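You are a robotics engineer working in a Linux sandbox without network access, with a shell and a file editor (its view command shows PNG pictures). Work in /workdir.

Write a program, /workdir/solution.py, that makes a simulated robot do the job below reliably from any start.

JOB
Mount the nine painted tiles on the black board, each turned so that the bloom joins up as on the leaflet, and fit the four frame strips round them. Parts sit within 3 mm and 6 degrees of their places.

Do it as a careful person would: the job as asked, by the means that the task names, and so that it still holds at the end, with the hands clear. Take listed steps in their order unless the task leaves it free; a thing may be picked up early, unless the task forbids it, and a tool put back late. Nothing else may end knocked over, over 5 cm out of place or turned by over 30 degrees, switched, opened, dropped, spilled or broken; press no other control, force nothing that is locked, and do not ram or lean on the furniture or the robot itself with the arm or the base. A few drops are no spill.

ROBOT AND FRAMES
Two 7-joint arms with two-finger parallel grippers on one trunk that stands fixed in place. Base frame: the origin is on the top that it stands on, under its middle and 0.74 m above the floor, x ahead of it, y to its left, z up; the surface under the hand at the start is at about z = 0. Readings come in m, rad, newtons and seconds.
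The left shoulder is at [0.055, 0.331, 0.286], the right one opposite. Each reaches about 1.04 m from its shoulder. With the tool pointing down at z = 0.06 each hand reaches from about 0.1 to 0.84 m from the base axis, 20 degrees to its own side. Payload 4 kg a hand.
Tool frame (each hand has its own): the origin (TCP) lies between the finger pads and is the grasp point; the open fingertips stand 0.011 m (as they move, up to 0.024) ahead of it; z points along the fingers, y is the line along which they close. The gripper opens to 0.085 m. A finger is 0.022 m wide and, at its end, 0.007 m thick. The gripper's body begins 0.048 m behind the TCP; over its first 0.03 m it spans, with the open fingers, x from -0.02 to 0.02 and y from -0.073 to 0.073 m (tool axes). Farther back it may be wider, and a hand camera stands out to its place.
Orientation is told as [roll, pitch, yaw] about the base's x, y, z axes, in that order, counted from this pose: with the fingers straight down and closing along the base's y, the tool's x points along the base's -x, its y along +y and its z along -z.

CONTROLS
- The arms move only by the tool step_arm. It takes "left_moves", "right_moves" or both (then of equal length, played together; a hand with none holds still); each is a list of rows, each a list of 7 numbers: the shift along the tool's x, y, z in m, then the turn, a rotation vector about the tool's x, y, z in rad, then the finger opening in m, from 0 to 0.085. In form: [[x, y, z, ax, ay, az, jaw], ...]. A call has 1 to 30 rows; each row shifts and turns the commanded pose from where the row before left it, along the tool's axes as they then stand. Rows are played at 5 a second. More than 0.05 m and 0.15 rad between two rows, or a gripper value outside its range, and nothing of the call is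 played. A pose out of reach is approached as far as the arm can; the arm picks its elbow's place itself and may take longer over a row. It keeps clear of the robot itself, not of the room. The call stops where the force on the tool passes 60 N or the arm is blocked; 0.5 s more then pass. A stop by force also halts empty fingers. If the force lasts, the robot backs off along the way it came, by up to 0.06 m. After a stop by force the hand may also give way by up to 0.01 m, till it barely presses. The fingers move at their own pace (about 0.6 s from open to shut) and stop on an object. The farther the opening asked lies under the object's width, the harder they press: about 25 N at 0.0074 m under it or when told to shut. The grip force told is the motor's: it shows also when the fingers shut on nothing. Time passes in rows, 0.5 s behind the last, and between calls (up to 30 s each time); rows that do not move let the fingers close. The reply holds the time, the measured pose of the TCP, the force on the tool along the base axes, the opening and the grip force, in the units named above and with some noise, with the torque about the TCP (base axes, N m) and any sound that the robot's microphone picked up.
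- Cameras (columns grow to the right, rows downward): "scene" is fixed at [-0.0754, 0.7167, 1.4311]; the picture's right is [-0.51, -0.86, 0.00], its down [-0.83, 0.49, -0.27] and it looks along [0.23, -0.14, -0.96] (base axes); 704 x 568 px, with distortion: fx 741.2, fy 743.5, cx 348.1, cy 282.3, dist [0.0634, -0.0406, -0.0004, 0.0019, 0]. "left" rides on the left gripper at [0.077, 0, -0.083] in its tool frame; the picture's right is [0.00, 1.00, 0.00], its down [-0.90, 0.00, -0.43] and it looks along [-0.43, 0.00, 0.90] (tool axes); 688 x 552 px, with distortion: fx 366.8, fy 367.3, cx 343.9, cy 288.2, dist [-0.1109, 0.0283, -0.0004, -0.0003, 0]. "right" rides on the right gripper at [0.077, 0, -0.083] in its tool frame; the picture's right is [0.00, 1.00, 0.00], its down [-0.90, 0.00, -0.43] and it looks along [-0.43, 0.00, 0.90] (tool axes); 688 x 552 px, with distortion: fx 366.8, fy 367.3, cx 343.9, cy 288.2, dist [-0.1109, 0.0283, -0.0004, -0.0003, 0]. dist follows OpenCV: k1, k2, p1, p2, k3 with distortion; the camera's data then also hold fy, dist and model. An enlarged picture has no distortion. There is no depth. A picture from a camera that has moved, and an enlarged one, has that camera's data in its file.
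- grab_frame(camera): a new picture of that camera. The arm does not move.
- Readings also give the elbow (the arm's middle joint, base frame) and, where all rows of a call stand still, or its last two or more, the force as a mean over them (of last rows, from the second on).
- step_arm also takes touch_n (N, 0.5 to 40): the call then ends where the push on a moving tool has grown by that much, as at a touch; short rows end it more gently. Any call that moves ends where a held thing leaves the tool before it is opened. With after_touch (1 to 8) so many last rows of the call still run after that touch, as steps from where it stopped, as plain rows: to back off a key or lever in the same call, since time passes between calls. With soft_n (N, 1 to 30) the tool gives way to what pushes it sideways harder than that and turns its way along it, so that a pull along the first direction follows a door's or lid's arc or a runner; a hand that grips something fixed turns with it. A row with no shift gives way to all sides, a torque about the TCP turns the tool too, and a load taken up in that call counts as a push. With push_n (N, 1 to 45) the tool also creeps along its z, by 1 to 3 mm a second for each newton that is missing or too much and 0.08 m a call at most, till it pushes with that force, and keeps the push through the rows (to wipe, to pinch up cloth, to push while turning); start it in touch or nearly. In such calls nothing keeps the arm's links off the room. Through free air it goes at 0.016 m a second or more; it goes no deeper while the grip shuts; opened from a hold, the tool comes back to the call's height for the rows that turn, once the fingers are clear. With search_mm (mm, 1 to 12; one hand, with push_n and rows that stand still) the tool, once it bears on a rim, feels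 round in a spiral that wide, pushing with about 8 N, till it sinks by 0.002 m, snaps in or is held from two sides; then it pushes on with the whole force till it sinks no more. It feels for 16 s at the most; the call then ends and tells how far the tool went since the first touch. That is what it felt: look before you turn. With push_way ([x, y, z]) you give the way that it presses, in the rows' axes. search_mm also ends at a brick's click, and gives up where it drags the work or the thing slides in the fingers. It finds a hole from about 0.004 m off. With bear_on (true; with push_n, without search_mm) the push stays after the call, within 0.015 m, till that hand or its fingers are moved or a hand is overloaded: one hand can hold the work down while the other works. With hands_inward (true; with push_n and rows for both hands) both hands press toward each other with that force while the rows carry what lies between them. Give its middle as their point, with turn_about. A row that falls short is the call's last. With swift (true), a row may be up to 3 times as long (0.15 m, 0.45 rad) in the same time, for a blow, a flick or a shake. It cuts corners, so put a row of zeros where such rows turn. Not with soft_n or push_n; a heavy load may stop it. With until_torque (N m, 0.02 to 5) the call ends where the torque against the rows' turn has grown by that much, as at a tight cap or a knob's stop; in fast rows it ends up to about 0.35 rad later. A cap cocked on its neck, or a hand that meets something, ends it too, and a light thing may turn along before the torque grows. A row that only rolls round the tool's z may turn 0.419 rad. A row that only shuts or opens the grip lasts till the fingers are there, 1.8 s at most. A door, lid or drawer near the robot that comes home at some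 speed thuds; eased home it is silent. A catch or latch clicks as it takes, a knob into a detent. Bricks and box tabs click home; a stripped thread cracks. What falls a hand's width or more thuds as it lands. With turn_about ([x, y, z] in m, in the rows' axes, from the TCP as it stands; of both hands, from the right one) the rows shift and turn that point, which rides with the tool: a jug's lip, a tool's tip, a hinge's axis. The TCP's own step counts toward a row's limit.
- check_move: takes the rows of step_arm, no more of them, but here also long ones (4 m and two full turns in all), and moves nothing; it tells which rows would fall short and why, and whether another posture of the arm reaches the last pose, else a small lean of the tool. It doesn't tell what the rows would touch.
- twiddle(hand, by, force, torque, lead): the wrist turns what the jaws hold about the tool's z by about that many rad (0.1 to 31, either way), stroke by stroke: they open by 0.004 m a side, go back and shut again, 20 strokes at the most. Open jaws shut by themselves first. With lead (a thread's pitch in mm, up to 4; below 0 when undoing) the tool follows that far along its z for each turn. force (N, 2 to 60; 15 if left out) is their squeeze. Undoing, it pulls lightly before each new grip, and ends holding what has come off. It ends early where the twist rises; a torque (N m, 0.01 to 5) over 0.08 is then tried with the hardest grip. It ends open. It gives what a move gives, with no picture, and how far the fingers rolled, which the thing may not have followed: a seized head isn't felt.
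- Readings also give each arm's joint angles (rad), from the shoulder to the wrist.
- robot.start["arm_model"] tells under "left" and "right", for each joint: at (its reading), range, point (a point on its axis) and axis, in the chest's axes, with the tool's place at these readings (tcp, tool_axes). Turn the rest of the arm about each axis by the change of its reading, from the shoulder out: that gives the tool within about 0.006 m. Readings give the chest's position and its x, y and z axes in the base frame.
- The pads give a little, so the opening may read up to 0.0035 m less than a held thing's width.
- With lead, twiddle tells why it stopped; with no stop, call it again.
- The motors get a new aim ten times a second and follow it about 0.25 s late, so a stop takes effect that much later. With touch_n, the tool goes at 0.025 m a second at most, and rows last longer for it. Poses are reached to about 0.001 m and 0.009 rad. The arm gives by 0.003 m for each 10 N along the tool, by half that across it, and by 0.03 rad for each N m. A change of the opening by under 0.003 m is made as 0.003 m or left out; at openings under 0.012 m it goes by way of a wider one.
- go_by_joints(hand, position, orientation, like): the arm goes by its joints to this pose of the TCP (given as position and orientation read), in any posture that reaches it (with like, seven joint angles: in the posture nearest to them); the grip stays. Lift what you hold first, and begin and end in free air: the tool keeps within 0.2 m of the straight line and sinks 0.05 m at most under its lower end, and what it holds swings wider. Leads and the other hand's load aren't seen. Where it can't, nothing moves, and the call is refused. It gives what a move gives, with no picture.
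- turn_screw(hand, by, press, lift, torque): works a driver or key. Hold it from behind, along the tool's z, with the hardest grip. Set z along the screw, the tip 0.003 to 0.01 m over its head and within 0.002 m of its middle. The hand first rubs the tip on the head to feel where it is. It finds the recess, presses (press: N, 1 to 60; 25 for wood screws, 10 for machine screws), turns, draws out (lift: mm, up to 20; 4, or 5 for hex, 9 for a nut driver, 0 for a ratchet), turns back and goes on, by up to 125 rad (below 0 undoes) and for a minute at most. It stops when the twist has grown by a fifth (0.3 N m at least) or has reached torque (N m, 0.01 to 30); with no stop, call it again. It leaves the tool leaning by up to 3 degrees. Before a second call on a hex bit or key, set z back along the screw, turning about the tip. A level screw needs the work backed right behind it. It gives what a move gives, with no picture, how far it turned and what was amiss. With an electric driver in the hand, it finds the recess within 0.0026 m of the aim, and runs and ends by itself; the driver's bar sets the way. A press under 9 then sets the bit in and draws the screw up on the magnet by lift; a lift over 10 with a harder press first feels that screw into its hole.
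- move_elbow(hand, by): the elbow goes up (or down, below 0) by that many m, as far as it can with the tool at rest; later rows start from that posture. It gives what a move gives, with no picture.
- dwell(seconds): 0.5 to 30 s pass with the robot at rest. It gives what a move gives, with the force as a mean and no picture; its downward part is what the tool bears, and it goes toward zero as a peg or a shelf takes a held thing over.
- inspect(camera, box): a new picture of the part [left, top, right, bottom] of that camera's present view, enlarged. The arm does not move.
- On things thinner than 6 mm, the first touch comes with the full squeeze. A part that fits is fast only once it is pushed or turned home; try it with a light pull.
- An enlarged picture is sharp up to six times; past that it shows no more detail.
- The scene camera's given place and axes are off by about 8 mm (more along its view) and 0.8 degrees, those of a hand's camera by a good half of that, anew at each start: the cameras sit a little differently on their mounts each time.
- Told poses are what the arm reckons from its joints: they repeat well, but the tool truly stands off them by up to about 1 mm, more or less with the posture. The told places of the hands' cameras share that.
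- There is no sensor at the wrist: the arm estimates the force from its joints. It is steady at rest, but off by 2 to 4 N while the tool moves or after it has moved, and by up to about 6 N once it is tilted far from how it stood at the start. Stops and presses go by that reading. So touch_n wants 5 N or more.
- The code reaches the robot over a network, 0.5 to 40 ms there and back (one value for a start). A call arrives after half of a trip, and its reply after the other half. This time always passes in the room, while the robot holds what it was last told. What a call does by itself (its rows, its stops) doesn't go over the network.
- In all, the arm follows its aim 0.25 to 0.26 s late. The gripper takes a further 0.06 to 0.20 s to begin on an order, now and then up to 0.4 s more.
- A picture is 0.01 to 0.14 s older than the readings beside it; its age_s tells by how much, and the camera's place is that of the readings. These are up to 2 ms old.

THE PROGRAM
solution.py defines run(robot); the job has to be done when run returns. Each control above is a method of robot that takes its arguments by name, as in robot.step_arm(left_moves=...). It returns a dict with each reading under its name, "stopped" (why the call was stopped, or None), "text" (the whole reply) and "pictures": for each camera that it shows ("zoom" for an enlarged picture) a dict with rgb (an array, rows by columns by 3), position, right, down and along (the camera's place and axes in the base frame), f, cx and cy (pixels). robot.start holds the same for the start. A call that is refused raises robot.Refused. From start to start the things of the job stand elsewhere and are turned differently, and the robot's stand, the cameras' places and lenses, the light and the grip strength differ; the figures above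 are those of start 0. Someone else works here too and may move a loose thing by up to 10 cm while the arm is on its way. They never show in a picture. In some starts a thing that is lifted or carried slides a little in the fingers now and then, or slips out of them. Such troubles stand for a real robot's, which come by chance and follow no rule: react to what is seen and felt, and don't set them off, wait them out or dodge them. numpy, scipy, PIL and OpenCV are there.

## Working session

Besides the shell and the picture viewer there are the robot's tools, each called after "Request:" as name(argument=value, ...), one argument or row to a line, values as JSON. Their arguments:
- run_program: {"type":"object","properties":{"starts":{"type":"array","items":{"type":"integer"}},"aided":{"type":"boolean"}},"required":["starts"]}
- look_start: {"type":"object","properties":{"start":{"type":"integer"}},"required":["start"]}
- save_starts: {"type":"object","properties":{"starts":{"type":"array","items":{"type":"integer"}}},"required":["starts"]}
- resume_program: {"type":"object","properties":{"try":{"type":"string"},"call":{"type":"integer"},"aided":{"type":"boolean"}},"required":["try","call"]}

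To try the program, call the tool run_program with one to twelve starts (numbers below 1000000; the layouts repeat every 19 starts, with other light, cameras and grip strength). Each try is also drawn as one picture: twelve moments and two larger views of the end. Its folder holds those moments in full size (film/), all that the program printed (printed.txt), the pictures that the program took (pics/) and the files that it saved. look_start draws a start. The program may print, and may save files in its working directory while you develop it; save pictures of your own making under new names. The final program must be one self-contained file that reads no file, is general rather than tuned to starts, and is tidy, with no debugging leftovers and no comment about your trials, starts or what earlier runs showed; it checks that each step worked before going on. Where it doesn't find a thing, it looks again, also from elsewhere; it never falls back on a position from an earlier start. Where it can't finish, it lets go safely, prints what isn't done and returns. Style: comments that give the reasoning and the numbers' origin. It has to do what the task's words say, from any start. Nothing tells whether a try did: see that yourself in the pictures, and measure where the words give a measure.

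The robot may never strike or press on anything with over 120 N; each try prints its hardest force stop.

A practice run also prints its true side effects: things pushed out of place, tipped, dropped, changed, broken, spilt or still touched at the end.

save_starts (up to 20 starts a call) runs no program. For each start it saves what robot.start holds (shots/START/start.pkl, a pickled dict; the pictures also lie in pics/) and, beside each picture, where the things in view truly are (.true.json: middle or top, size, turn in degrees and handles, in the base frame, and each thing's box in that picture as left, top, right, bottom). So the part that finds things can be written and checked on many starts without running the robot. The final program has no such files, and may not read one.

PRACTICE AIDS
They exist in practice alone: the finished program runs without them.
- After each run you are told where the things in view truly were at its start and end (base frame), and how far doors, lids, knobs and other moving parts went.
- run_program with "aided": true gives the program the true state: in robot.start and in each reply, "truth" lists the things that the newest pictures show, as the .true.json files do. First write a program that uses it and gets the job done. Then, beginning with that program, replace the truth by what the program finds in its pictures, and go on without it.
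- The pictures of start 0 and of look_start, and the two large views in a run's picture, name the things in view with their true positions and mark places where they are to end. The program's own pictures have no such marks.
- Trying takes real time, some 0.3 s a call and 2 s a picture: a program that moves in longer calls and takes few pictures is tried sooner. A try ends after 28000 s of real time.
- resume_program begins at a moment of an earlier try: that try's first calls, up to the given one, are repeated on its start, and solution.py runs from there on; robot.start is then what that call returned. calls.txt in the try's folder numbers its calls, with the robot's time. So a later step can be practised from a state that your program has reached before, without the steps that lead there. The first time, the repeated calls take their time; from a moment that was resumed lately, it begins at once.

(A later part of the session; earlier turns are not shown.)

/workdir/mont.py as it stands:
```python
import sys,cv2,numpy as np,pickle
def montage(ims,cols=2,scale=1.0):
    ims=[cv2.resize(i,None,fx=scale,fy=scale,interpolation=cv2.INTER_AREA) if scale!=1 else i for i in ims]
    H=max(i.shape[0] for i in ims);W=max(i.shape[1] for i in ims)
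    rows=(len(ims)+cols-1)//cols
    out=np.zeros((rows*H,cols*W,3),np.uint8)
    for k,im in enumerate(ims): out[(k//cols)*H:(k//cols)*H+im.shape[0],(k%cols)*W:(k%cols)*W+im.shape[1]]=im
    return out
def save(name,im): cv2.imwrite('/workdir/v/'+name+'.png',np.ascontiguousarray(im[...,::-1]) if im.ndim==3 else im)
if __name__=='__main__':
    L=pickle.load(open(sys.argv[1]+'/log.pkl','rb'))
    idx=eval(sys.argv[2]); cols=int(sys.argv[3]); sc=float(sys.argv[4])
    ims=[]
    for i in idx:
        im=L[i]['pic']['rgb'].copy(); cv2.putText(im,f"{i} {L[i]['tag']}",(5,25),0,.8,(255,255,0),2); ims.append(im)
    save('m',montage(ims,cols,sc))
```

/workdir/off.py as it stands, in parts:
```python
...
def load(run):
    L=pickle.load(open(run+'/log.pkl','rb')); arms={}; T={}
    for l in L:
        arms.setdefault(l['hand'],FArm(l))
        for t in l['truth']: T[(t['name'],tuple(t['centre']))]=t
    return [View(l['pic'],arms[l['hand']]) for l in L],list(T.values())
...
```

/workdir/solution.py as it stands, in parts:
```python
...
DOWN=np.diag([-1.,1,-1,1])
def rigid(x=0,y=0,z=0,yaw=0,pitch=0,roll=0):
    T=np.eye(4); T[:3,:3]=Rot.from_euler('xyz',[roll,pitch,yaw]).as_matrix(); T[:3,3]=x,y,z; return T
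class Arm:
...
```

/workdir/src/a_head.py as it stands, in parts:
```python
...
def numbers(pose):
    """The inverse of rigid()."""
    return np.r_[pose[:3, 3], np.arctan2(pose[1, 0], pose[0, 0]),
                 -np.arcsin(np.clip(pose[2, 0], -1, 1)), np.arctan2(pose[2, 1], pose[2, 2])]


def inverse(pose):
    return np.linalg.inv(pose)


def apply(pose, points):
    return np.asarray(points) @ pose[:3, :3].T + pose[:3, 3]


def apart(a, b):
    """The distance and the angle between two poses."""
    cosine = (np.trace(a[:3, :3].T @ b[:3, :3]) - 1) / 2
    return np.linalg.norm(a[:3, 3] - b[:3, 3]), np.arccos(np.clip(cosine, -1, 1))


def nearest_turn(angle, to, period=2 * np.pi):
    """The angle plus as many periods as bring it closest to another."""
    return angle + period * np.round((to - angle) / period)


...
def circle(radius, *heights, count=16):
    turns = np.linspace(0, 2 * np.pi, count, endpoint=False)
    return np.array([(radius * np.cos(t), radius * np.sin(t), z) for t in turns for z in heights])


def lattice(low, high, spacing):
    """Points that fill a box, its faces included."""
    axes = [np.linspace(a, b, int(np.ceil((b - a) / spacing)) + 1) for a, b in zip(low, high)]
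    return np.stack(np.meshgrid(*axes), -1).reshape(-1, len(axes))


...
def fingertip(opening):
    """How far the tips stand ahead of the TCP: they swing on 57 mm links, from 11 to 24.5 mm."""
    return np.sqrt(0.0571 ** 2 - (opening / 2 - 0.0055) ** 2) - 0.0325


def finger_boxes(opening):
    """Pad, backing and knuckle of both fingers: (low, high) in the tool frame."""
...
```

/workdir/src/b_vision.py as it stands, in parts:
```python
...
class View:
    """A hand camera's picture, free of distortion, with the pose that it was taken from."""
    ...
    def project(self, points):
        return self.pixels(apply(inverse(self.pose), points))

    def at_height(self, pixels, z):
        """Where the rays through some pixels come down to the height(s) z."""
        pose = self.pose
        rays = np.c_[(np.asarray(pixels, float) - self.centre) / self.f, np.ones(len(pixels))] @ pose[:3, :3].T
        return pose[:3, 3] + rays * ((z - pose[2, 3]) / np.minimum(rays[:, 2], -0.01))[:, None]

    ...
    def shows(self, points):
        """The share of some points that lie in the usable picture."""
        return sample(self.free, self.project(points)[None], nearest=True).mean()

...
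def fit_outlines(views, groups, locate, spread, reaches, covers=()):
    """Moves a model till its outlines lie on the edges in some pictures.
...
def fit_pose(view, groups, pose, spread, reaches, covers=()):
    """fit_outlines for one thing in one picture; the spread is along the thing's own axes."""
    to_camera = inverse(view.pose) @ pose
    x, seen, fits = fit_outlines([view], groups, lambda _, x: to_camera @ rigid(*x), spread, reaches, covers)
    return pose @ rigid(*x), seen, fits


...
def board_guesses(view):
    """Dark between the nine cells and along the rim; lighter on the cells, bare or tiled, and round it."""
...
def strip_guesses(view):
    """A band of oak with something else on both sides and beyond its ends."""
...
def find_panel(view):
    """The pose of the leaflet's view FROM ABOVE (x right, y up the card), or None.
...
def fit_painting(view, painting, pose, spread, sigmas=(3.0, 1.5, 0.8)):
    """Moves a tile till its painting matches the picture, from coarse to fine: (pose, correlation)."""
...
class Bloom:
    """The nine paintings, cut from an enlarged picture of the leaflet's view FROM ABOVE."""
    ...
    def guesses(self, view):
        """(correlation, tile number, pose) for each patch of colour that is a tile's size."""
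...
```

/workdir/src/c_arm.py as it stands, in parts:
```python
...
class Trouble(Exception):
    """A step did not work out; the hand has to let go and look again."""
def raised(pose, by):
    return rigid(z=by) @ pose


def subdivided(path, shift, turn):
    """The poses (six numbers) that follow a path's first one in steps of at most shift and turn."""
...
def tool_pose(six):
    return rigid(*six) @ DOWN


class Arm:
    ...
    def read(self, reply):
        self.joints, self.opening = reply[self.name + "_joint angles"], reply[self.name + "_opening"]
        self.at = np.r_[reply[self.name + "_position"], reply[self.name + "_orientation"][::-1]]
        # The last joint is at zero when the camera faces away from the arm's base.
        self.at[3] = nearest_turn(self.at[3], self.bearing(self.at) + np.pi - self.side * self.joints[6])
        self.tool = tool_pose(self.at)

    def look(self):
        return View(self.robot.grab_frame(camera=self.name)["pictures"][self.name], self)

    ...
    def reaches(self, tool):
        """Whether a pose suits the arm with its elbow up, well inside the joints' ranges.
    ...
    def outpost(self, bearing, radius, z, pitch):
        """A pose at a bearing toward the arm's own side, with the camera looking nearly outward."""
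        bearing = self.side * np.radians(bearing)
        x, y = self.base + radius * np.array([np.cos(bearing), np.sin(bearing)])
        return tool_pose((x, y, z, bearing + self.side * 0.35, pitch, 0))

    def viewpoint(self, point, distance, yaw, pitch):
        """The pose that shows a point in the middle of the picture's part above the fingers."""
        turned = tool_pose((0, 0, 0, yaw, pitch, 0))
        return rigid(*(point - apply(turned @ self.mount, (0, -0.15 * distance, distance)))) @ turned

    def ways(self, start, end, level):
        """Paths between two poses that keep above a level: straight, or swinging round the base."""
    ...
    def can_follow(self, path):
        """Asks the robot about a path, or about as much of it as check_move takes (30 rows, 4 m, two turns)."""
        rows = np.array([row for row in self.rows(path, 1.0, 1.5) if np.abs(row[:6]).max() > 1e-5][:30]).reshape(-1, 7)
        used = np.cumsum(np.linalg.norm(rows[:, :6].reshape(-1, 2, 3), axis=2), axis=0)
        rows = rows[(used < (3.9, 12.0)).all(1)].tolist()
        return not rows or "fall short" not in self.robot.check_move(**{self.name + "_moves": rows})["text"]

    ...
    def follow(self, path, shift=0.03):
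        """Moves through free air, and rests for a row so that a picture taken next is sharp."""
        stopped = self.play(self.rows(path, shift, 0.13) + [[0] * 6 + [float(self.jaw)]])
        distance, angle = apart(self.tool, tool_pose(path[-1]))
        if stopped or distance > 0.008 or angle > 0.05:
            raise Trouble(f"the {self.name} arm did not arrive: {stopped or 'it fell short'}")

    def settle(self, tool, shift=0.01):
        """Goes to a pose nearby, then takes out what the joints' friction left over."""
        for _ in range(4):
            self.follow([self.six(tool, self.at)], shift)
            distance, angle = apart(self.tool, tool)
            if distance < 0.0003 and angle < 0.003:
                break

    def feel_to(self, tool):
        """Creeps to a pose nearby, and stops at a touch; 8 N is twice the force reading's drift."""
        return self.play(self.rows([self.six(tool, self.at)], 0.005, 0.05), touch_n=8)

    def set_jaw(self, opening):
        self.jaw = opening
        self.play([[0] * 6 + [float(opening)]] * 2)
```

```bash
cd /workdir && cat > src/d_world.py <<'E'
# ---------------------------------------------------------------- what is known of the table

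TILE_FACE = lattice((-0.022, -0.022, TILE[2] / 2), (0.022, 0.022, TILE[2] / 2), 0.008)
HALF_TURN = rigid(yaw=np.pi)


@dataclass(eq=False)
class Part:
    name: str
    size: np.ndarray
    body: np.ndarray
    places: list  # where on the board it may go
    painting: np.ndarray = None  # tiles alone have one
    pose: np.ndarray = None  # None while it is not known
    place: int = None  # which of its places it has been seen seated in

    @property
    def is_tile(self):
        return self.painting is not None

    @property
    def width(self):
        return self.size[1]

    def measure(self, view, pose, spread, covers=()):
        """(quality, pose) from a picture, starting at a guess; quality 0 if the part is not there."""
        if self.is_tile:
            if view.shows(apply(pose, TILE_FACE)) < 0.9:
                return 0, pose
            pose, match = fit_painting(view, self.painting, pose, spread)
            return match * (match > 0.5), pose  # wrong tiles and wrong turns stay under 0.35
        pose, seen, fits = fit_pose(view, STRIP_OUTLINES, pose, spread, WIDE, covers)
        return fits.sum() * (fits[0] >= max(40, 0.6 * seen[0])), pose

    def locate(self, view, guess, covers=()):
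        """As measure(), for a loose part: flat on the table unless it clearly lies on something."""
        quality, pose = self.measure(view, guess, FREE, covers)
        camera, z = view.pose[:3, 3], self.size[2] / 2
        if abs(pose[2, 3] - z) < 0.003 + 0.02 * np.linalg.norm(camera - pose[:3, 3]) and pose[2, 2] > np.cos(0.15):
            x, y, _ = view.at_height(view.project(pose[None, :3, 3]), z)[0]
            quality, pose = self.measure(view, rigid(x, y, z, numbers(pose)[3]), FLAT, covers)
        if not self.is_tile:  # only the mitres tell a strip's long side from its short one
            turned = self.measure(view, pose @ HALF_TURN, FLAT, covers)
            if turned[0] > quality + 2:
                return turned
        return quality, pose


def blocked(a, b):
    """Whether two parts would run well into each other, so that they cannot both be right."""
    inside = apply(inverse(a[1]) @ b[1], lattice(-0.3 * b[0], 0.3 * b[0], 0.005))
    return (abs(inside[:, :2]) < a[0][:2] / 2).all(1).any() and abs(a[1][2, 3] - b[1][2, 3]) < 0.012


class Obstacles:
    """Things in the way, as balls: rows of x, y, z and radius."""

    FAR = 0.02  # wider gaps than this need not be told apart

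    def __init__(self, clouds):
        self.balls = np.concatenate([np.c_[points, np.full(len(points), radius)] for points, radius in clouds])

    def gap(self, pose, boxes):
        low, high = np.transpose(boxes, (1, 0, 2))
        local, radii = (self.balls[:, :3] - pose[:3, 3]) @ pose[:3, :3], self.balls[:, 3:]
        near = ((local > low.min(0) - radii - self.FAR) & (local < high.max(0) + radii + self.FAR)).all(1)
        out = np.maximum(low - local[near, None], local[near, None] - high)
        gaps = np.linalg.norm(out.clip(0), axis=2) + out.max(2).clip(None, 0) - radii[near]
        return gaps.min(initial=self.FAR)

    def room(self, tool, opening, held=None):
        """How far the hand is from everything, the table included. held: (size, pose in the tool's frame)."""
        fingers = finger_boxes(opening)
        low, high = np.transpose(fingers + WRIST_BOXES, (1, 0, 2))
        lowest = tool[2, 3] + np.minimum(low * tool[2, :3], high * tool[2, :3]).sum(1).min()
        room = min(lowest, self.gap(tool, fingers), self.gap(tool, WRIST_BOXES) - 0.003)  # the wrist is known less well
        return room if held is None else min(room, self.gap(tool @ held[1], [(-held[0] / 2, held[0] / 2)]))


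class World:
    def __init__(self, arms):
        self.posts = [(*arm.base, 0.055) for arm in arms] + [(0, 0, 0.06)]  # the arms' columns and the mast
        self.board = self.panel = self.disc = self.bloom = self.table = None
        self.parts = []

    def learn(self, bloom):
        self.bloom = bloom
        self.parts = [Part(f"the tile for row {k // 3 + 1}, column {k % 3 + 1}", TILE, TILE_BODY, [TILE_PLACES[k]], painting)
                      for k, painting in enumerate(bloom.paintings)]
        self.parts += [Part(f"frame strip {k + 1}", STRIP, STRIP_BODY, STRIP_PLACES) for k in range(4)]

    def others(self, part=None):
        return [other for other in self.parts if other is not part and other.pose is not None]

    def free_places(self, part):
        taken = [other.place for other in self.others(part) if other.places is part.places]
        return [k for k in range(len(part.places)) if k not in taken]

    def covers(self, part=None):
        """The solids that may hide something in a picture, but for one part."""
        solids = [apply(other.pose, other.body) for other in self.others(part)]
        return solids + ([] if self.disc is None else [apply(self.disc, circle(DISC_RADIUS + 0.002, DISC_BOTTOM, DISC_TOP))])

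    def obstacles(self, part=None):
        clouds = [(lattice((x, y, 0), (x, y, 0.32), 0.02), radius) for x, y, radius in self.posts]
        clouds += [(apply(other.pose, lattice(-other.size / 2, other.size / 2, 0.005)), 0) for other in self.others(part)]
        card = lattice((-CARD_WIDTH / 2, -0.07, 0), (CARD_WIDTH / 2, CARD_LENGTH - 0.06, 0), 0.015)
        if self.panel is not None:
            clouds.append((apply(self.panel, card - (PANEL_RIGHT, 0, 0)), 0.012))
        if self.board is not None:
            clouds += [(apply(self.board, lattice(solid.min(0), solid.max(0), 0.006)), 0) for solid in [SLAB] + PEGS]
            clouds += [(apply(self.board, solid), 0) for solid in DOWELS]
        if self.disc is not None:
            face = np.concatenate([circle(r, 0.048, count=int(1000 * r) + 1) for r in np.arange(0, DISC_RADIUS, 0.0058)])
            rest = lattice((-REST / 2, -REST / 2, 0), (REST / 2, REST / 2, DISC_BOTTOM), 0.008)
            beyond = rigid(0.22, -0.225, yaw=-QUARTER) @ PANEL_ON_CARD  # that kit's leaflet stands behind it
            spot = rigid(*self.disc[:2, 3])
            clouds += [(apply(spot, face), 0.006), (apply(spot, rest), 0.005), (apply(spot @ beyond, card), 0.012)]
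        return Obstacles(clouds)

    def set_board(self, pose):
        self.board = pose
        for part in self.parts:
            if part.place is not None:
                part.pose = pose @ part.places[part.place]

    def board_outlines(self):
        """The board's outlines that are still bare; inside a full frame, the frame's instead."""
        mounted = [part.places[part.place][:3, 3] for part in self.parts if part.place is not None]
        pegs = [peg for peg in PEGS if all(np.linalg.norm(peg.mean(0) - at) > 0.02 for at in mounted)]
        dowels = [dowel for dowel in DOWELS if all(np.linalg.norm(dowel.mean(0) - at)  < 0.05 or
                                                   np.linalg.norm(dowel.mean(0) - at) > 0.08 for at in mounted[9:])]
        groups = [("dark", [SLAB]), ("warm", pegs), ("warm", dowels)]
        return [group for group in groups if group[1]]

    def measure_board(self, view, reaches=NARROW, covers=()):
        """Brings the board up to date; False if the picture shows that it is not there."""
        pose, seen, fits = fit_pose(view, self.board_outlines(), self.board, (0.003, 0.003, 0, 0.02, 0, 0), reaches,
                                    [*self.covers(), *covers])
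        if fits.sum() >= max(20, 0.55 * seen.sum()):
            self.set_board(pose)
            return True
        return seen.sum() < 30

    def find_board(self, views):
        """Looks for the board anywhere, and keeps the turn that it had, or that of the leaflet."""
        found = []
        for view in views:
            for score, guess in board_guesses(view):
                if score > 0.2:
                    pose, seen, fits = fit_pose(view, BOARD_OUTLINES, guess, FLAT, WIDE)
                    if fits[0] >= max(40, 0.5 * seen[0]):
                        found.append((score, pose))
        if not found:
            return False
        x, y, _, yaw, _, _ = numbers(max(found, key=lambda entry: entry[0])[1])
        before = self.panel if self.board is None else self.board
        self.set_board(rigid(x, y, 0, nearest_turn(yaw, numbers(before)[3], QUARTER)))
        return True

    def find_parts(self, views, wanted):
        """Looks for some parts anywhere in some pictures; the best fits claim their spots first."""
        found = []
        for part in wanted:
            part.pose = part.place = None
        tiles, strips = [part for part in wanted if part.is_tile], [part for part in wanted if not part.is_tile]
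        for view in views:
            for likeness, number, guess in self.bloom.guesses(view) if tiles else []:
                if likeness > 0.4 and self.parts[number] in tiles:
                    found.append((*self.parts[number].locate(view, guess), [self.parts[number]]))
            for score, guess in strip_guesses(view) if strips else []:
                if score > 0.2:
                    found.append((*strips[0].locate(view, guess, self.covers()), strips))
        for quality, pose, parts in sorted(found, key=lambda entry: -entry[0]):
            part = next((part for part in parts if part.pose is None), None)
            if quality and part and not any(blocked((part.size, pose), (other.size, other.pose)) for other in self.others()):
                part.pose = pose

    def track(self, view, part):
        """Measures a loose part again where it was; False if it is not seen there."""
        quality, pose = part.locate(view, part.pose, self.covers(part))
        if quality:
            part.pose = pose
        return bool(quality)

    def check_seat(self, part):
        """Notes the place that a part is seated in, if any: within two thirds of the job's limits."""
        part.place = None
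        for k in self.free_places(part):
            x, y, z, yaw, pitch, roll = numbers(inverse(self.board @ part.places[k]) @ part.pose)
            if np.hypot(x, y) < 0.002 and abs(z) < 0.003 and abs(yaw) < 0.07 and np.hypot(pitch, roll) < 0.09:
                part.place = k
        return part.place is not None
E
cat > src/e_plan.py <<'E'
# ---------------------------------------------------------------- planning a move

LOOK = 0.07  # the last look before a grasp is taken from this much higher
CARRY = 0.047  # a carried part's underside: clear of the dowels, and a short fall if it slips
RELEASE = 0.006  # the jaws open by this much to let go


@dataclass
class Move:
    part: Part
    arm: Arm
    grasp: np.ndarray  # the tool's pose in the part's frame
    opening: float
    place: int  # on the board, or None for a spot on the table
    goal: np.ndarray
    approach: list = None
    lift: list = None  # poses of the part


def grasps(part):
    """(cost, grasp) by rising cost. Best is a deep grasp at the middle with the tool upright."""
    found = []
    for turn, pitch, along, depth in itertools.product(
            range(4) if part.is_tile else (0, 2), (0, 0.25, -0.25, 0.5, 0.7, 0.9),
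            (0, 0.012, -0.012) if part.is_tile else (0, 0.02, -0.02, 0.04, -0.04, 0.07, -0.07), (0.011, 0.005)):
        # Under a tilt, a pad's corner reaches deeper than its middle.
        tips = rigid(along, 0, part.size[2] / 2 - depth * (1 - 0.5 * abs(np.sin(pitch))), 0, pitch)
        grasp = rigid(yaw=turn * QUARTER) @ tips @ DOWN @ rigid(z=-fingertip(part.width))
        found.append((3 * abs(pitch) + 10 * abs(along) / np.sqrt(part.size[0]) + 2 * (depth < 0.01), grasp))
    return sorted(found, key=lambda entry: entry[0])


def early_release(obstacles, part, tool):
    """How far above its seat a part has to be let go for the fingers to clear its neighbours, or None.

    By then it is well on its peg (9.5 mm high) or its dowels (22 mm), and slides down the rest.
    """
    heights = np.arange(0, 0.0051 if part.is_tile else 0.0101, 0.001)
    return next((z for z in heights if obstacles.room(raised(tool, z), part.width + RELEASE) >= 0.001), None)


def hover(part, goal):
    """Where a part is held while it and the board are measured. A strip leaves its dowels in view."""
    pose = raised(goal, CARRY + part.size[2] / 2 - goal[2, 3])
    return pose if part.is_tile else pose @ rigid(0, -0.03, 0.01)


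def find_way(arm, obstacles, start, end, opening, level, held=None):
    """A path from six numbers to a pose that stays in reach and clear of everything, or None."""
    margin = min(0.010, *(obstacles.room(tool, opening, held) - 0.001 for tool in (tool_pose(start), end)))
    near = apart(tool_pose(start), end)[0] < 0.03 and abs(arm.six(end, start)[3] - start[3]) < 0.3
    for z in sorted({level, level + 0.03, max(level, 0.2), max(level, 0.33)}):
        for path in arm.ways(start, arm.six(end, start if near else None), z):
            tools = [tool_pose(six) for six in subdivided(path, 0.02, 0.15)]
            if all(map(arm.reaches, tools[2:])) and all(obstacles.room(tool, opening, held) >= margin for tool in tools):
                return path[1:]
    return None


def lift_off(obstacles, part, grasp):
    """A part's way up to carrying height: straight, or first sideways from under something."""
    held, up = (part.size, inverse(grasp)), max(CARRY + part.size[2] / 2 - part.pose[2, 3], 0.02)
    margin = min(0.003, obstacles.room(raised(part.pose, 0.006) @ grasp, part.width, held)) - 0.001
    for shift in [0] + [r * 1j ** (k / 2) for r in (0.02, 0.04, 0.07, 0.1) for k in range(8)]:
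        path = np.array([(0, 0, 0.006), (shift.real, shift.imag, 0.006), (shift.real, shift.imag, up)])
        tools = [rigid(*step) @ part.pose @ grasp for step in subdivided(path, 0.008, 1)]
        if all(obstacles.room(tool, part.width, held) >= margin for tool in tools):
            return [rigid(*step) @ part.pose for step in path]
    return None


def carry_way(arm, obstacles, part, grasp, start, end):
    """The path that carries a part to a pose no lower than carrying height, or None."""
    level = (end @ grasp)[2, 3] + CARRY + part.size[2] / 2 - end[2, 3]
    return find_way(arm, obstacles, start, end @ grasp, part.width, level, (part.size, inverse(grasp)))


def places_for(world, obstacles, part, arm, grasp):
    """(cost, place, goal) for each place on the board that a grasp allows."""
    for k in world.free_places(part):
        goal = world.board @ part.places[k]
        if arm.reaches(goal @ grasp) and arm.reaches(hover(part, goal) @ grasp):
            early = early_release(obstacles, part, goal @ grasp)
            if early is not None and obstacles.room(hover(part, goal) @ grasp, part.width) > 0.003:
                yield 150 * early + 0.5 * np.linalg.norm(goal[:3, 3] - part.pose[:3, 3]), k, goal


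def spots_for(world, obstacles, part, arm, grasp, mounters):
    """(cost, None, goal) for a few free spots on the table where a second grasp will be easy."""
    here, found = numbers(part.pose), 0
    for x, y in sorted(world.table, key=lambda spot: np.hypot(*(spot - here[:2]))):
        if np.hypot(x - here[0], y - here[1]) < 0.04 or not any(0.3 < np.hypot(*(m.base - (x, y))) < 0.6 for m in mounters):
            continue
        for turn in (0, 0.4, -0.4):
            goal = rigid(x, y, part.size[2] / 2, here[3] + turn)
            apron = part.size / 2 + ((0.02, 0.02, 0.05) if part.is_tile else (0, 0.012, 0.05))
            if (arm.reaches(goal @ grasp) and arm.reaches(raised(goal, LOOK) @ grasp)
                    and obstacles.gap(goal, [(-apron, apron)]) > 0.012
                    and obstacles.room(goal @ grasp, part.width + 2 * RELEASE) > 0.003):
                yield 3 * np.hypot(x - here[0], y - here[1]), None, goal
                found += 1
                break
        if found == 2:
            return


def moves(world, obstacles, part, arms, goals):
    """The moves whose two ends are in reach and clear, by rising cost."""
    waiting = []
    for cost, grasp in grasps(part) + [(np.inf, None)]:
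        waiting.sort(key=lambda entry: entry[0])
        while waiting and waiting[0][0] <= cost:
            yield waiting.pop(0)[1]
        if grasp is None:
            return
        tool = part.pose @ grasp
        able = [arm for arm in arms if arm.reaches(tool) and arm.reaches(raised(tool, LOOK))]
        if not able:
            continue
        room, opening = max((min(side, *(obstacles.room(raised(tool, z), part.width + 2 * side) for z in (0, 0.02, 0.045, LOOK))),
                             part.width + 2 * side) for side in (0.009, 0.006, 0.004))
        for arm in able if room >= 0.0025 else []:
            for extra, place, goal in goals(arm, grasp):
                # Near the ends of the last joint's range the elbow has to swing out.
                strain = sum(abs(six[3] - arm.bearing(six) - np.pi) > 2.8 for six in map(arm.six, (tool, goal @ grasp)))
                waiting.append((cost + extra + 300 * max(0.006 - room, 0) + 0.7 * strain,
                                Move(part, arm, grasp, opening, place, goal)))


def plan(world, part, arms, onto_board):
    """The cheapest move of a part that the robot can follow all the way, or None."""
    obstacles, all_things = world.obstacles(part), world.obstacles()
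    places = [world.board @ part.places[k] for k in world.free_places(part)]
    mounters = [arm for arm in arms if any(np.hypot(*(place[:2, 3] - arm.base)) < 0.7 for place in places)]

    def goals(arm, grasp):
        if onto_board:
            return places_for(world, obstacles, part, arm, grasp)
        return spots_for(world, obstacles, part, arm, grasp, mounters)

    for move in itertools.islice(moves(world, obstacles, part, arms, goals), 25):
        arm, grasp = move.arm, move.grasp
        move.lift = lift_off(obstacles, part, grasp)
        move.approach = move.lift and find_way(arm, all_things, arm.at, raised(part.pose @ grasp, LOOK), move.opening, 0.12)
        if move.approach:
            path = [arm.six(pose @ grasp, move.approach[-1]) for pose in [part.pose] + move.lift]
            carry = carry_way(arm, obstacles, part, grasp, path[-1], hover(part, move.goal))
            if carry and arm.can_follow(move.approach + path + carry + [arm.six(move.goal @ grasp, carry[-1])]):
                return move
    return None
E
cat > src/f_job.py <<'E'
# ---------------------------------------------------------------- the job

class Job:
    def __init__(self, robot):
        self.robot = robot
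        self.arms = [Arm(robot, "right"), Arm(robot, "left")]
        self.world = World(self.arms)
        self.busy = None  # the arm that is out over the table

    def go(self, arm, tool, level=0.12):
        """Takes an empty hand to a pose if there is a way."""
        obstacles = self.world.obstacles()
        if not arm.reaches(tool) or obstacles.room(tool, OPEN) < 0.01:
            return False
        path = find_way(arm, obstacles, arm.at, tool, OPEN, level)
        if not path or not arm.can_follow(path):
            return False
        arm.jaw = OPEN
        arm.follow(path, 0.04)
        return True

    def park(self, arm):
        return self.go(arm, arm.outpost(55, 0.44, 0.33, 0), 0.33)

    def turn_to(self, arm):
        """Only one arm at a time is out over the table."""
        if self.busy not in (None, arm):
            self.park(self.busy)
        self.busy = arm

    def sweep(self, turn):
        """Pictures of the whole table, from above the leaflet's top; `turn` varies the bearings."""
        views = []
        for arm, bearings in zip(self.arms, ((40, -5, -45), (85, 40, -5, -50))):
            self.turn_to(arm)
            for bearing in bearings:
                for radius, pitch in ((0.37, 0.35), (0.44, -0.1)):
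                    if self.go(arm, arm.outpost(bearing + turn, radius, 0.33, pitch), 0.33):
                        views.append(arm.look())
        return views

    def survey(self):
        """Finds the leaflet, the board and the clock face; returns the pictures."""
        world, views = self.world, []
        for arm in self.arms:
            self.park(arm)
        for turn in (0, 20, -15):
            views += self.sweep(turn)
            panels = [(view, panel) for view in views if (panel := find_panel(view)) is not None]
            if panels:
                world.panel = min(panels, key=lambda entry: apart(entry[0].pose, entry[1])[0])[1]
                if world.find_board(views):
                    world.disc = max(map(find_disc, views), key=lambda entry: entry[0])[1]
                    return views
        raise Trouble("the leaflet or the board was not found")

    def calibrate(self, arm):
        """Finds the camera's true place on the hand from pictures of the board taken all round."""
        world, views = self.world, []
        self.turn_to(arm)
        middle = apply(world.board, (0, 0, BOARD_TOP))
        bearing = np.arctan2(*(middle[:2] - arm.base)[::-1])
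        for turn in np.linspace(0.4, 2 * np.pi - 0.4, 6):
            if any(self.go(arm, arm.viewpoint(middle, 0.3, bearing + arm.side * turn, pitch), 0.2)
                   for pitch in (0.3, 0, 0.55, -0.25)):
                views.append(arm.look())
        if len(views) < 3:
            return
        board = world.board

        def locate(view, x):
            return inverse(view.told @ rigid(*x[:6])) @ board @ rigid(*x[6:])

        spread = [0.005] * 3 + [0.01] * 3 + [0.01, 0.01, 0.001, 0.03, 0, 0]
        x, seen, fits = fit_outlines(views, BOARD_OUTLINES, locate, spread, (0.012, *WIDE))
        if fits.sum() > 0.6 * seen.sum():
            arm.correction, arm.calibrated = rigid(*x[:6]), True
            world.set_board(board @ rigid(*x[6:]))

    def read_leaflet(self):
        """Cuts the nine paintings out of an enlarged picture of the view FROM ABOVE."""
        world = self.world
        for turn, pitch, arm in itertools.product((0, 0.5, -0.5, 0.9, -0.9), (-0.35, -0.1), self.arms[::-1]):
            tool = arm.viewpoint(world.panel[:3, 3], 0.3, numbers(world.panel)[3] + QUARTER + turn, pitch)
            if not (arm.calibrated and arm.reaches(tool)):
                continue
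            self.turn_to(arm)
            panel = find_panel(view := arm.look()) if self.go(arm, tool, 0.2) else None
            if panel is None:
                continue
            pixels = view.project(apply(panel, 1.2 * PANEL_CORNERS)) - view.centre + (arm.lens["cx"], arm.lens["cy"])
            box = [int(value) for value in (*pixels.min(0), *pixels.max(0))]
            zoom = View(self.robot.inspect(camera=arm.name, box=box)["pictures"]["zoom"], arm)
            panel, seen, fits = fit_pose(zoom, [("no blue", [PANEL_CORNERS])], panel, (0.005,) * 3 + (0.05,) * 3, NARROW)
            if fits[0] > 0.8 * seen[0]:
                world.panel = panel
                world.learn(Bloom(zoom, panel))
                return
        raise Trouble("the leaflet could not be read")

    def look_at(self, point, distance=0.25):
        """Pictures of a point from one side after another, each taken when it is asked for."""
        arms = sorted((arm for arm in self.arms if arm.calibrated), key=lambda arm: arm is not self.busy)
        for arm in arms:
            for turn in (0, 1.5, -1.5, 3.0):
                tools = [arm.viewpoint(point, distance, arm.at[3] + turn, pitch) for pitch in (0.2, 0.5, -0.1, 0.75)]
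                if any(map(arm.reaches, tools)):
                    self.turn_to(arm)
                    if any(self.go(arm, tool) for tool in tools):
                        yield arm.look()

    def hunt(self, part, near):
        """Finds a part again that was last known near some point."""
        part.pose = part.place = None
        for view in self.look_at(np.r_[near[:2], 0.01], 0.3):
            self.world.find_parts([view], [part])
            if part.pose is not None:
                return

    def pick(self, move):
        """Takes a part up; False if the look before the grasp calls for another plan."""
        world, arm, part = self.world, move.arm, move.part
        self.turn_to(arm)
        arm.jaw = move.opening
        arm.follow(move.approach, 0.04)
        view, expected = arm.look(), part.pose
        if not world.track(view, part):
            self.hunt(part, expected[:3, 3])
            return False
        for other in world.others(part):
            if other.place is None and apart(other.pose, part.pose)[0] < 0.12:
                world.track(view, other)
        tool, (distance, angle) = part.pose @ move.grasp, apart(part.pose, expected)
        if distance > 0.008 or angle > 0.1 or world.obstacles(part).room(tool, move.opening) < 0.002:
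            return False
        arm.settle(raised(tool, 0.03))
        if arm.feel_to(tool):
            raise Trouble(f"a finger touched something beside {part.name}")
        arm.set_jaw(part.width - 0.012)  # far enough under the width for the full squeeze
        if abs(arm.opening - part.width) > 0.004:
            raise Trouble(f"the jaws did not close on {part.name}")
        arm.follow([arm.six(part.pose @ inverse(expected) @ pose @ move.grasp, arm.at) for pose in move.lift], 0.01)
        return True

    def in_hand(self, view, move):
        """Measures how the part sits in the fingers now. Where glare hides it, the last grasp stands."""
        part, arm = move.part, move.arm
        if abs(arm.opening - part.width) > 0.004:
            raise Trouble(f"{part.name} has left the fingers")
        quality, pose = part.measure(view, view.tool @ inverse(move.grasp), (0.01, 0.01, 0.01, 0.2, 0.2, 0.2))
        if quality:
            move.grasp = inverse(pose) @ view.tool
        return view.tool @ inverse(move.grasp)

    def carry(self, move, to):
        arm = move.arm
        path = carry_way(arm, self.world.obstacles(move.part), move.part, move.grasp, arm.at, to)
        if not path:
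            raise Trouble(f"there is no clear way for {move.part.name}")
        arm.follow(path)

    def seat(self, move):
        """Lowers a part onto its peg or dowels, as far as the fingers may go."""
        world, arm, part = self.world, move.arm, move.part
        guide = (PEG_TOP if part.is_tile else DOWEL_TOP) - BOARD_TOP
        for _ in range(4):
            self.carry(move, hover(part, world.board @ part.places[move.place]))
            view = arm.look()
            part.pose = self.in_hand(view, move)
            if not world.measure_board(view):
                raise Trouble("the board is not where it was")
            seated = world.board @ part.places[move.place] @ move.grasp
            early = early_release(world.obstacles(part), part, seated)
            if early is None:
                raise Trouble(f"the fingers have no room to mount {part.name}")
            arm.follow([arm.six(raised(seated, CARRY - BOARD_TOP), arm.at)], 0.015)
            arm.settle(raised(seated, guide + 0.003))
            arm.feel_to(raised(seated, early or -0.002))
            part.pose = self.in_hand(arm.look(), move)
            ends = apply(inverse(world.board) @ part.pose, part.body)[:, 2]
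            if ends.max() < BOARD_TOP + part.size[2] + early + 0.003:
                return
            arm.follow([arm.six(raised(arm.tool, guide), arm.at)], 0.008)
        raise Trouble(f"{part.name} would not go down into its place")

    def set_down(self, move):
        """Lowers a part onto a spot on the table."""
        self.carry(move, raised(move.goal, CARRY))
        self.in_hand(move.arm.look(), move)
        move.arm.settle(raised(move.goal @ move.grasp, 0.02))
        move.arm.feel_to(raised(move.goal @ move.grasp, -0.002))

    def let_go(self, arm, opening):
        arm.set_jaw(opening)
        arm.follow([arm.six(raised(arm.tool, z), arm.at) for z in (0.02, LOOK)], 0.012)

    def carry_out(self, move):
        world, arm, part = self.world, move.arm, move.part
        if not self.pick(move):
            return
        self.in_hand(arm.look(), move)
        if move.place is None:
            self.set_down(move)
        else:
            self.seat(move)
        self.let_go(arm, part.width + RELEASE)
        arm.set_jaw(OPEN)
        view = arm.look()
        part.pose = move.goal if move.place is None else world.board @ part.places[move.place]
        world.measure_board(view)
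        if world.track(view, part):
            world.check_seat(part)
        else:
            self.hunt(part, part.pose[:3, 3])

    def next_move(self):
        """Tiles go before strips, as on the leaflet; a detour over the table is the last choice."""
        loose = [part for part in self.world.parts if part.place is None]
        loose = [part for part in loose if part.is_tile == loose[0].is_tile and part.pose is not None]
        arms = [arm for arm in self.arms if arm.calibrated]
        for onto_board, part in itertools.product((True, False), loose):
            move = plan(self.world, part, arms, onto_board)
            if move:
                return move
        return None

    def work(self):
        world = self.world
        views = self.survey()
        for arm in self.arms[::-1]:
            self.calibrate(arm)
        self.read_leaflet()
        world.find_parts([view for view in views if view.arm.calibrated], world.parts)
        known = np.concatenate([apply(part.pose, part.body) for part in world.others()] + [apply(world.board, SLAB)])
        hull = cv2.convexHull(np.float32(known[:, :2]))
        world.table = [spot for spot in lattice(known.min(0)[:2], known.max(0)[:2], 0.025)
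                       if cv2.pointPolygonTest(hull, spot.tolist(), True) > 0.03]
        for _ in range(40):
            move = self.next_move()
            if move is None:
                break
            self.carry_out(move)


def run(robot):
    job = Job(robot)
    try:
        job.work()
    except Trouble as trouble:
        print("Stopped:", trouble)
    for arm in job.arms:
        job.park(arm)
    for part in job.world.parts:
        if part.place is None:
            print("Not done:", part.name, "is not mounted.")
E
cat > src/z_dev.py <<'E'


# ---- dev logging
import pickle, time, traceback
LOG, EV, T0 = open("dev.txt", "w"), [], time.time()
def log(*a):
    print(f"[{S['n']:3d} {time.time()-T0:5.0f}]", *a, file=LOG, flush=True)
S = dict(n=0, truth={}, job=None)
def f6(p):
    if p is None: return None
    v = numbers(p); return "(%.1f %.1f %.1f | %.1f %.1f %.1f)" % (*v[:3] * 1e3, *np.degrees(v[3:]))
COL = "green yellow orange teal white red blue purple pink".split()
def pn(part): 
    k = S['job'].world.parts.index(part); return COL[k] if k < 9 else f"strip{k-8}"
def tr(name, pose):
    c = [t for t in S.get('last') or [] if name.rstrip('1234') in t['name']]
    if not c or pose is None: return ''
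    t = min(c, key=lambda t: np.linalg.norm(np.array(t['centre']) - pose[:3, 3]))
    return "true(%d %d %d | %d t%d)" % (*np.round(np.array(t['centre']) * 1e3), t['yaw'], t['tilt'])
class Spy:
    def __init__(s, r): s.r = r; s.start = r.start; s.Refused = r.Refused
    def __getattr__(s, k):
        def call(**kw):
            t = time.time()
            try: out = getattr(s.r, k)(**kw)
            except s.r.Refused as e: log('REFUSED', k, e); raise
            finally: S['t_' + k] = S.get('t_' + k, 0) + time.time() - t
            S['n'] += 1
            if out.get('pictures') and 'truth' in out: S['last'] = out['truth']
            if k == 'check_move' and 'fall short' in out['text']: log('  check:', out['text'][:160].replace('\n', ' '))
            if out.get('stopped'): log('  stopped:', out['stopped'][:90], [out.get(h + '_contact_force') for h in ('left', 'right') if h + '_moves' in kw])
            if k != 'check_move' and any(w in out['text'] for w in ('thud', 'sound', 'click')): log('  sound:', [l for l in out['text'].split('\n') if any(w in l for w in ('thud', 'sound', 'click'))])
            return out
        return call
def wrap(owner, name, after):
    f = owner[name] if isinstance(owner, dict) else getattr(owner, name)
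    def g(*a, **k):
        try: r = f(*a, **k)
        except Trouble as e:
            if not hasattr(e, 'told'): e.told = 1; log('TROUBLE in', name, e)
            raise
        after(r, *a, **k); return r
    owner.__setitem__(name, g) if isinstance(owner, dict) else setattr(owner, name, g)
def snap(tag, **k):
    w = S['job'].world
    EV.append(dict(tag=tag, n=S['n'], board=w.board, disc=w.disc, panel=w.panel, poses=[(p.pose, p.place) for p in w.parts], truth=S.get('last'), **k))
def _look(view, arm):
    view.n = S['n']; snap('look', arm=arm.name, opening=arm.opening, correction=arm.correction, calibrated=arm.calibrated, mount=arm.mount, at=arm.at, joints=arm.joints)
wrap(Arm, 'look', _look)
wrap(Arm, 'follow', lambda r, arm, path, *a: abs(arm.joints[2]) > 0.7 and log('  q', arm.name, arm.joints))
wrap(Arm, 'feel_to', lambda r, arm, tool: log('  feel', f6(tool_pose(arm.at) @ inverse(tool) @ rigid(*tool[:3, 3]) - rigid(*tool[:3, 3]) + np.eye(4)), 'touch' if r else ''))
wrap(Arm, 'settle', lambda r, arm, tool, *a: log('  settle %.2f mm %.1f mrad' % tuple(np.array(apart(arm.tool, tool)) * 1e3)))
wrap(Job, 'survey', lambda r, j: log('survey', len(r), 'board', f6(j.world.board), 'panel', f6(j.world.panel), 'disc', f6(j.world.disc)))
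wrap(Job, 'calibrate', lambda r, j, arm: log('calib', arm.name, arm.calibrated, f6(arm.correction), 'board', f6(j.world.board), tr('board', j.world.board), S.get('fit')))
wrap(Job, 'read_leaflet', lambda r, j: (log('leaflet', f6(j.world.panel), S.get('fit')), snap('bloom', paintings=j.world.bloom.paintings)))
wrap(globals(), 'fit_outlines', lambda r, *a, **k: S.__setitem__('fit', f"{r[2].tolist()}/{r[1].tolist()}"))
wrap(globals(), 'fit_painting', lambda r, *a, **k: S.__setitem__('fit', f"m{r[1]:.2f}"))
wrap(World, 'find_parts', lambda r, w, views, wanted: [log('found', pn(p), f6(p.pose), tr(pn(p), p.pose)) for p in wanted])
wrap(World, 'track', lambda r, w, view, p: log('  track', pn(p), r, f6(p.pose), tr(pn(p), p.pose), S.get('fit')))
wrap(World, 'measure_board', lambda r, w, *a, **k: log('  board', r, f6(w.board), tr('board', w.board), S.get('fit')))
wrap(World, 'check_seat', lambda r, w, p: log('  SEAT', pn(p), r, [f6(inverse(w.board @ q) @ p.pose) for q in p.places if apart(w.board @ q, p.pose)[0] < .03]))
wrap(Job, 'in_hand', lambda r, j, view, m: log('  inhand', f6(r), tr(pn(m.part), r), 'grasp', f6(m.grasp @ DOWN), S.get('fit'), 'open %.1f' % (m.arm.opening * 1e3)))
wrap(globals(), 'plan', lambda m, w, part, arms, onto: log('PLAN', pn(part), onto, m and (m.arm.name, f6(m.grasp @ DOWN), round(m.opening, 3), m.place, f6(m.goal), 'lift', np.round((m.lift[1] - part.pose)[:2, 3], 3))))
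wrap(Job, 'carry_out', lambda r, *a: None)
_init, _run = Job.__init__, run
def _i(s, robot): _init(s, robot); S['job'] = s
Job.__init__ = _i
def run(robot):
    try: _run(Spy(robot))
    except Exception: log(traceback.format_exc()); print(traceback.format_exc()[-600:])
    log('END', {k: round(v) for k, v in S.items() if k.startswith('t_')})
    pickle.dump(EV, open('ev.pkl', 'wb'))
E
cat > build.sh <<'E'
#!/bin/bash
cd /workdir
{ for f in a_head b_vision c_arm d_world e_plan f_job; do cat src/$f.py; [ $f != f_job ] && printf '\n\n'; done; [ "$1" != final ] && cat src/z_dev.py; } > solution.py
python3 -m py_compile solution.py && python3 -m pyflakes solution.py 2>/dev/null; wc -l solution.py
E
chmod +x build.sh; ./build.sh
```

```text
1348 solution.py
```

Request:
run_program(
  starts=[7],
  aided=true,
)

```text
start 7: the program ran to its end; ended at 79 s after 74 calls; force stops 0; side effects: none; picture: runs/008_start7/film.png
truly, at the start (base frame, m): black mounting board middle [0.362, -0.074, 0.018], turned -84.0 degrees; blue bloom tile middle [0.375, 0.403, 0.01], turned 108.0 degrees; purple bloom tile middle [0.572, 0.36, 0.01], turned 144.0 degrees; pink bloom tile middle [0.348, 0.26, 0.01], turned -35.0 degrees; teal bloom tile middle [0.547, 0.231, 0.01], turned 6.0 degrees; white bloom tile middle [0.089, 0.232, 0.01], turned -145.0 degrees; red bloom tile middle [0.439, 0.13, 0.01], turned 167.0 degrees; green bloom tile middle [0.281, 0.366, 0.01], turned 133.0 degrees; yellow bloom tile middle [0.364, 0.124, 0.01], turned -89.0 degrees; orange bloom tile middle [0.158, 0.09, 0.01], turned 0.0 degrees; oak frame strip middle [0.358, -0.235, 0.011], turned 0.0 degrees; oak frame strip middle [0.328, -0.29, 0.011], turned 0.0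 degrees; oak frame strip middle [0.358, -0.339, 0.011], turned -1.0 degrees; oak frame strip middle [0.225, -0.418, 0.011], turned -179.0 degrees; leaflet middle [0.663, -0.066, 0.133], turned -90.0 degrees; painted clock face middle [0.358, -0.585, 0.048], turned -90.0 degrees
truly, at the end (base frame, m): black mounting board middle [0.362, -0.074, 0.018], turned -84.0 degrees; blue bloom tile middle [0.375, 0.403, 0.01], turned 108.0 degrees; purple bloom tile middle [0.572, 0.36, 0.01], turned 144.0 degrees; teal bloom tile middle [0.547, 0.231, 0.01], turned 6.0 degrees; white bloom tile middle [0.089, 0.232, 0.01], turned -145.0 degrees; red bloom tile middle [0.439, 0.13, 0.01], turned 167.0 degrees; yellow bloom tile middle [0.364, 0.124, 0.01], turned -89.0 degrees; orange bloom tile middle [0.158, 0.09, 0.01], turned 0.0 degrees; oak frame strip middle [0.358, -0.235, 0.011], turned 0.0 degrees; oak frame strip middle [0.328, -0.29, 0.011], turned 0.0 degrees; oak frame strip middle [0.358, -0.339, 0.011], turned -1.0 degrees; oak frame strip middle [0.225, -0.418, 0.011], turned -179.0 degrees; leaflet middle [0.663, -0.066, 0.133], turned -90.0 degrees
Stopped: the right arm did not arrive: it fell short
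```

```bash
cd /workdir && cat runs/008_start7/dev.txt | cut -c1-260
```

```text
[  2     1]   q right [-1.644, 0.543, -1.166, 1.384, 0.494, 1.527, 2.346]
[  6     4]   q right [-1.401, 0.654, -1.201, 1.323, 0.356, 1.803, 2.339]
[  9     5]   q right [-1.449, 0.492, -1.232, 1.482, 0.536, 1.424, 2.307]
[ 12     7]   q right [-0.642, 0.686, -1.276, 1.33, 0.393, 1.81, 2.295]
[ 15     8]   q right [-0.679, 0.534, -1.304, 1.475, 0.59, 1.461, 2.262]
[ 18    10]   q right [0.051, 0.714, -1.325, 1.321, 0.422, 1.829, 2.262]
[ 21    12]   q right [0.002, 0.562, -1.361, 1.478, 0.628, 1.477, 2.225]
[ 24    14]   q right [-1.63, 0.525, -1.133, 1.381, 0.476, 1.525, 2.367]
[ 44    24]   q left [0.318, 0.51, -0.805, 1.33, 0.171, 1.749, 2.559]
[ 47    26]   q left [0.311, 0.34, -0.819, 1.487, 0.304, 1.337, 2.513]
[ 48    32] survey 14 board (362.5 -78.8 0.0 | -83.8 0.0 0.0) panel (598.3 -168.2 60.0 | -89.8 -0.0 60.0) disc (354.2 -584.1 0.1 | 0.0 -0.0 0.0)
[ 66    45] calib left False (0.0 0.0 0.0 | 0.0 -0.0 0.0) board (362.5 -78.8 0.0 | -83.8 0.0 0.0) true(362 -74 18 | -84 t0) [1016, 402, 432]/[1295, 1239, 879]
[ 67    46]   check: right hand would fall short: row 2 (row 2: the arm would meet the other arm; short by 0.229 m and 0.576 rad; no clear posture reaches the last pose from here; i
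[ 68    46]   check: right hand would fall short: row 4, 5 (row 4: the arm would meet the other arm; short by 0.108 m and 0.244 rad; no clear posture reaches the last pose from here
[ 69    47]   check: right hand would fall short: row 2, 3 (row 2: the arm would meet the other arm; short by 0.231 m and 0.593 rad; no clear posture reaches the last pose from here
[ 70    47]   check: right hand would fall short: row 1 (row 1: the arm would meet the other arm; short by 0.178 m and 0.175 rad; no clear posture reaches the last pose from here; i
[ 71    47]   check: right hand would fall short: row 4, 5 (row 4: the arm would meet the other arm; short by 0.104 m and 0.07 rad; no clear posture reaches the last pose from here)
[ 73    49] TROUBLE in follow the right arm did not arrive: it fell short
[ 74    49]   check: right hand would fall short: row 1, 2 (row 1: the arm would meet the other arm; short by 0.107 m and 0.0 rad; another posture of the arm reaches the last pose)
[ 74    49] END {'t_check_move': 6, 't_step_arm': 20, 't_grab_frame': 15}
```

```bash
cd /workdir && ls runs/008_start7/pics | tail -4; cat > ev.py <<'E'
import pickle,glob,time,json,sys,os
for f in ('a_head','b_vision','c_arm','d_world','e_plan','f_job'): exec(compile(open(f'/workdir/src/{f}.py').read(),f,'exec'))
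from mont import montage,save
def f6(p):
    if p is None: return None
    v = numbers(p); return "(%.1f %.1f %.1f | %.1f %.1f %.1f)" % (*v[:3] * 1e3, *np.degrees(v[3:]))
def pic(run,n):
    f=glob.glob(f'{run}/pics/{n:03d}_*.png')[0]
    d=json.load(open(f[:-4]+'.json')); d['rgb']=cv2.imread(f)[...,::-1].copy(); return d
class FA: pass
class Run:
    def __init__(s,key):
        s.dir=glob.glob(f'/workdir/runs/{key}*')[0]; s.ev=pickle.load(open(s.dir+'/ev.pkl','rb'))
        s.looks={e['n']:e for e in s.ev if e['tag']=='look'}
        s.paintings=next((e['paintings'] for e in s.ev if e['tag']=='bloom'),None)
    def arm(s,n,final=True):
        e=s.looks[n]; a=FA(); l=[x for x in s.looks.values() if x['arm']==e['arm']][-1] if final else e
        a.correction,a.calibrated,a.mount,a.opening,a.name=l['correction'],l['calibrated'],e['mount'],e['opening'],e['arm']
        a.lens=json.load(open(glob.glob(f"{s.dir}/pics/000_{e['arm']}.json")[0])); return a
    def view(s,n,arm=None): return View(pic(s.dir,n),arm or s.arm(n))
def draw(view,solids,im=None,col=(255,0,255),k=1):
    if im is None: im=cv2.resize(view.rgb,None,fx=k,fy=k,interpolation=cv2.INTER_CUBIC)
    for so in solids:
        p=(view.project(so)+.5)*k-.5; h=cv2.convexHull(np.float32(p)); cv2.polylines(im,[np.int32(h*16)],True,col,1,cv2.LINE_AA,4)
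    return im
E
cat > t4.py <<'E'
from ev import *
r=Run('008'); ns=[n for n in r.looks if n>48]; print(ns)
arm=r.arm(ns[0]); views=[r.view(n,arm) for n in ns]; board=r.looks[ns[0]]['board']
def locate(view,x): return inverse(view.told @ rigid(*x[:6])) @ board @ rigid(*x[6:])
x,seen,fits=fit_outlines(views,BOARD_OUTLINES,locate,[0.005]*3+[0.01]*3+[0.01,0.01,0.001,0.03,0,0],(0.012,*WIDE))
print(np.round(x*1e3,1),seen,fits)
arm.correction=rigid(*x[:6]); B=board@rigid(*x[6:]); print(f6(B))
ims=[]
for v in views[:2]:
    im=draw(v,[apply(B,s) for s in [SLAB]+PEGS+DOWELS],k=3); c=((v.project(B[None,:3,3])[0])*3).astype(int)
    ims.append(im[max(c[1]-480,0):c[1]+480,c[0]-200:c[0]+600])
save('m',montage(ims,2))
E
python3 t4.py
```

```text
073_left.json
073_left.png
077_left.json
077_left.png
[51, 54, 57, 60, 63, 66]Traceback (most recent call last):
  File "/workdir/t4.py", line 3, in <module>
    arm=r.arm(ns[0]); views=[r.view(n,arm) for n in ns]; board=r.looks[ns[0]]['board']
                             ~~~~~~^^^^^^^
  File "/workdir/ev.py", line 20, in view
    def view(s,n,arm=None): return View(pic(s.dir,n),arm or s.arm(n))
                                        ~~~^^^^^^^^^
  File "/workdir/ev.py", line 8, in pic
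    f=glob.glob(f'{run}/pics/{n:03d}_*.png')[0]
      ~~~~~~~~~~~~~~~~~~~~~~~~~~~~~~~~~~~~~~^^^
IndexError: list index out of range
```

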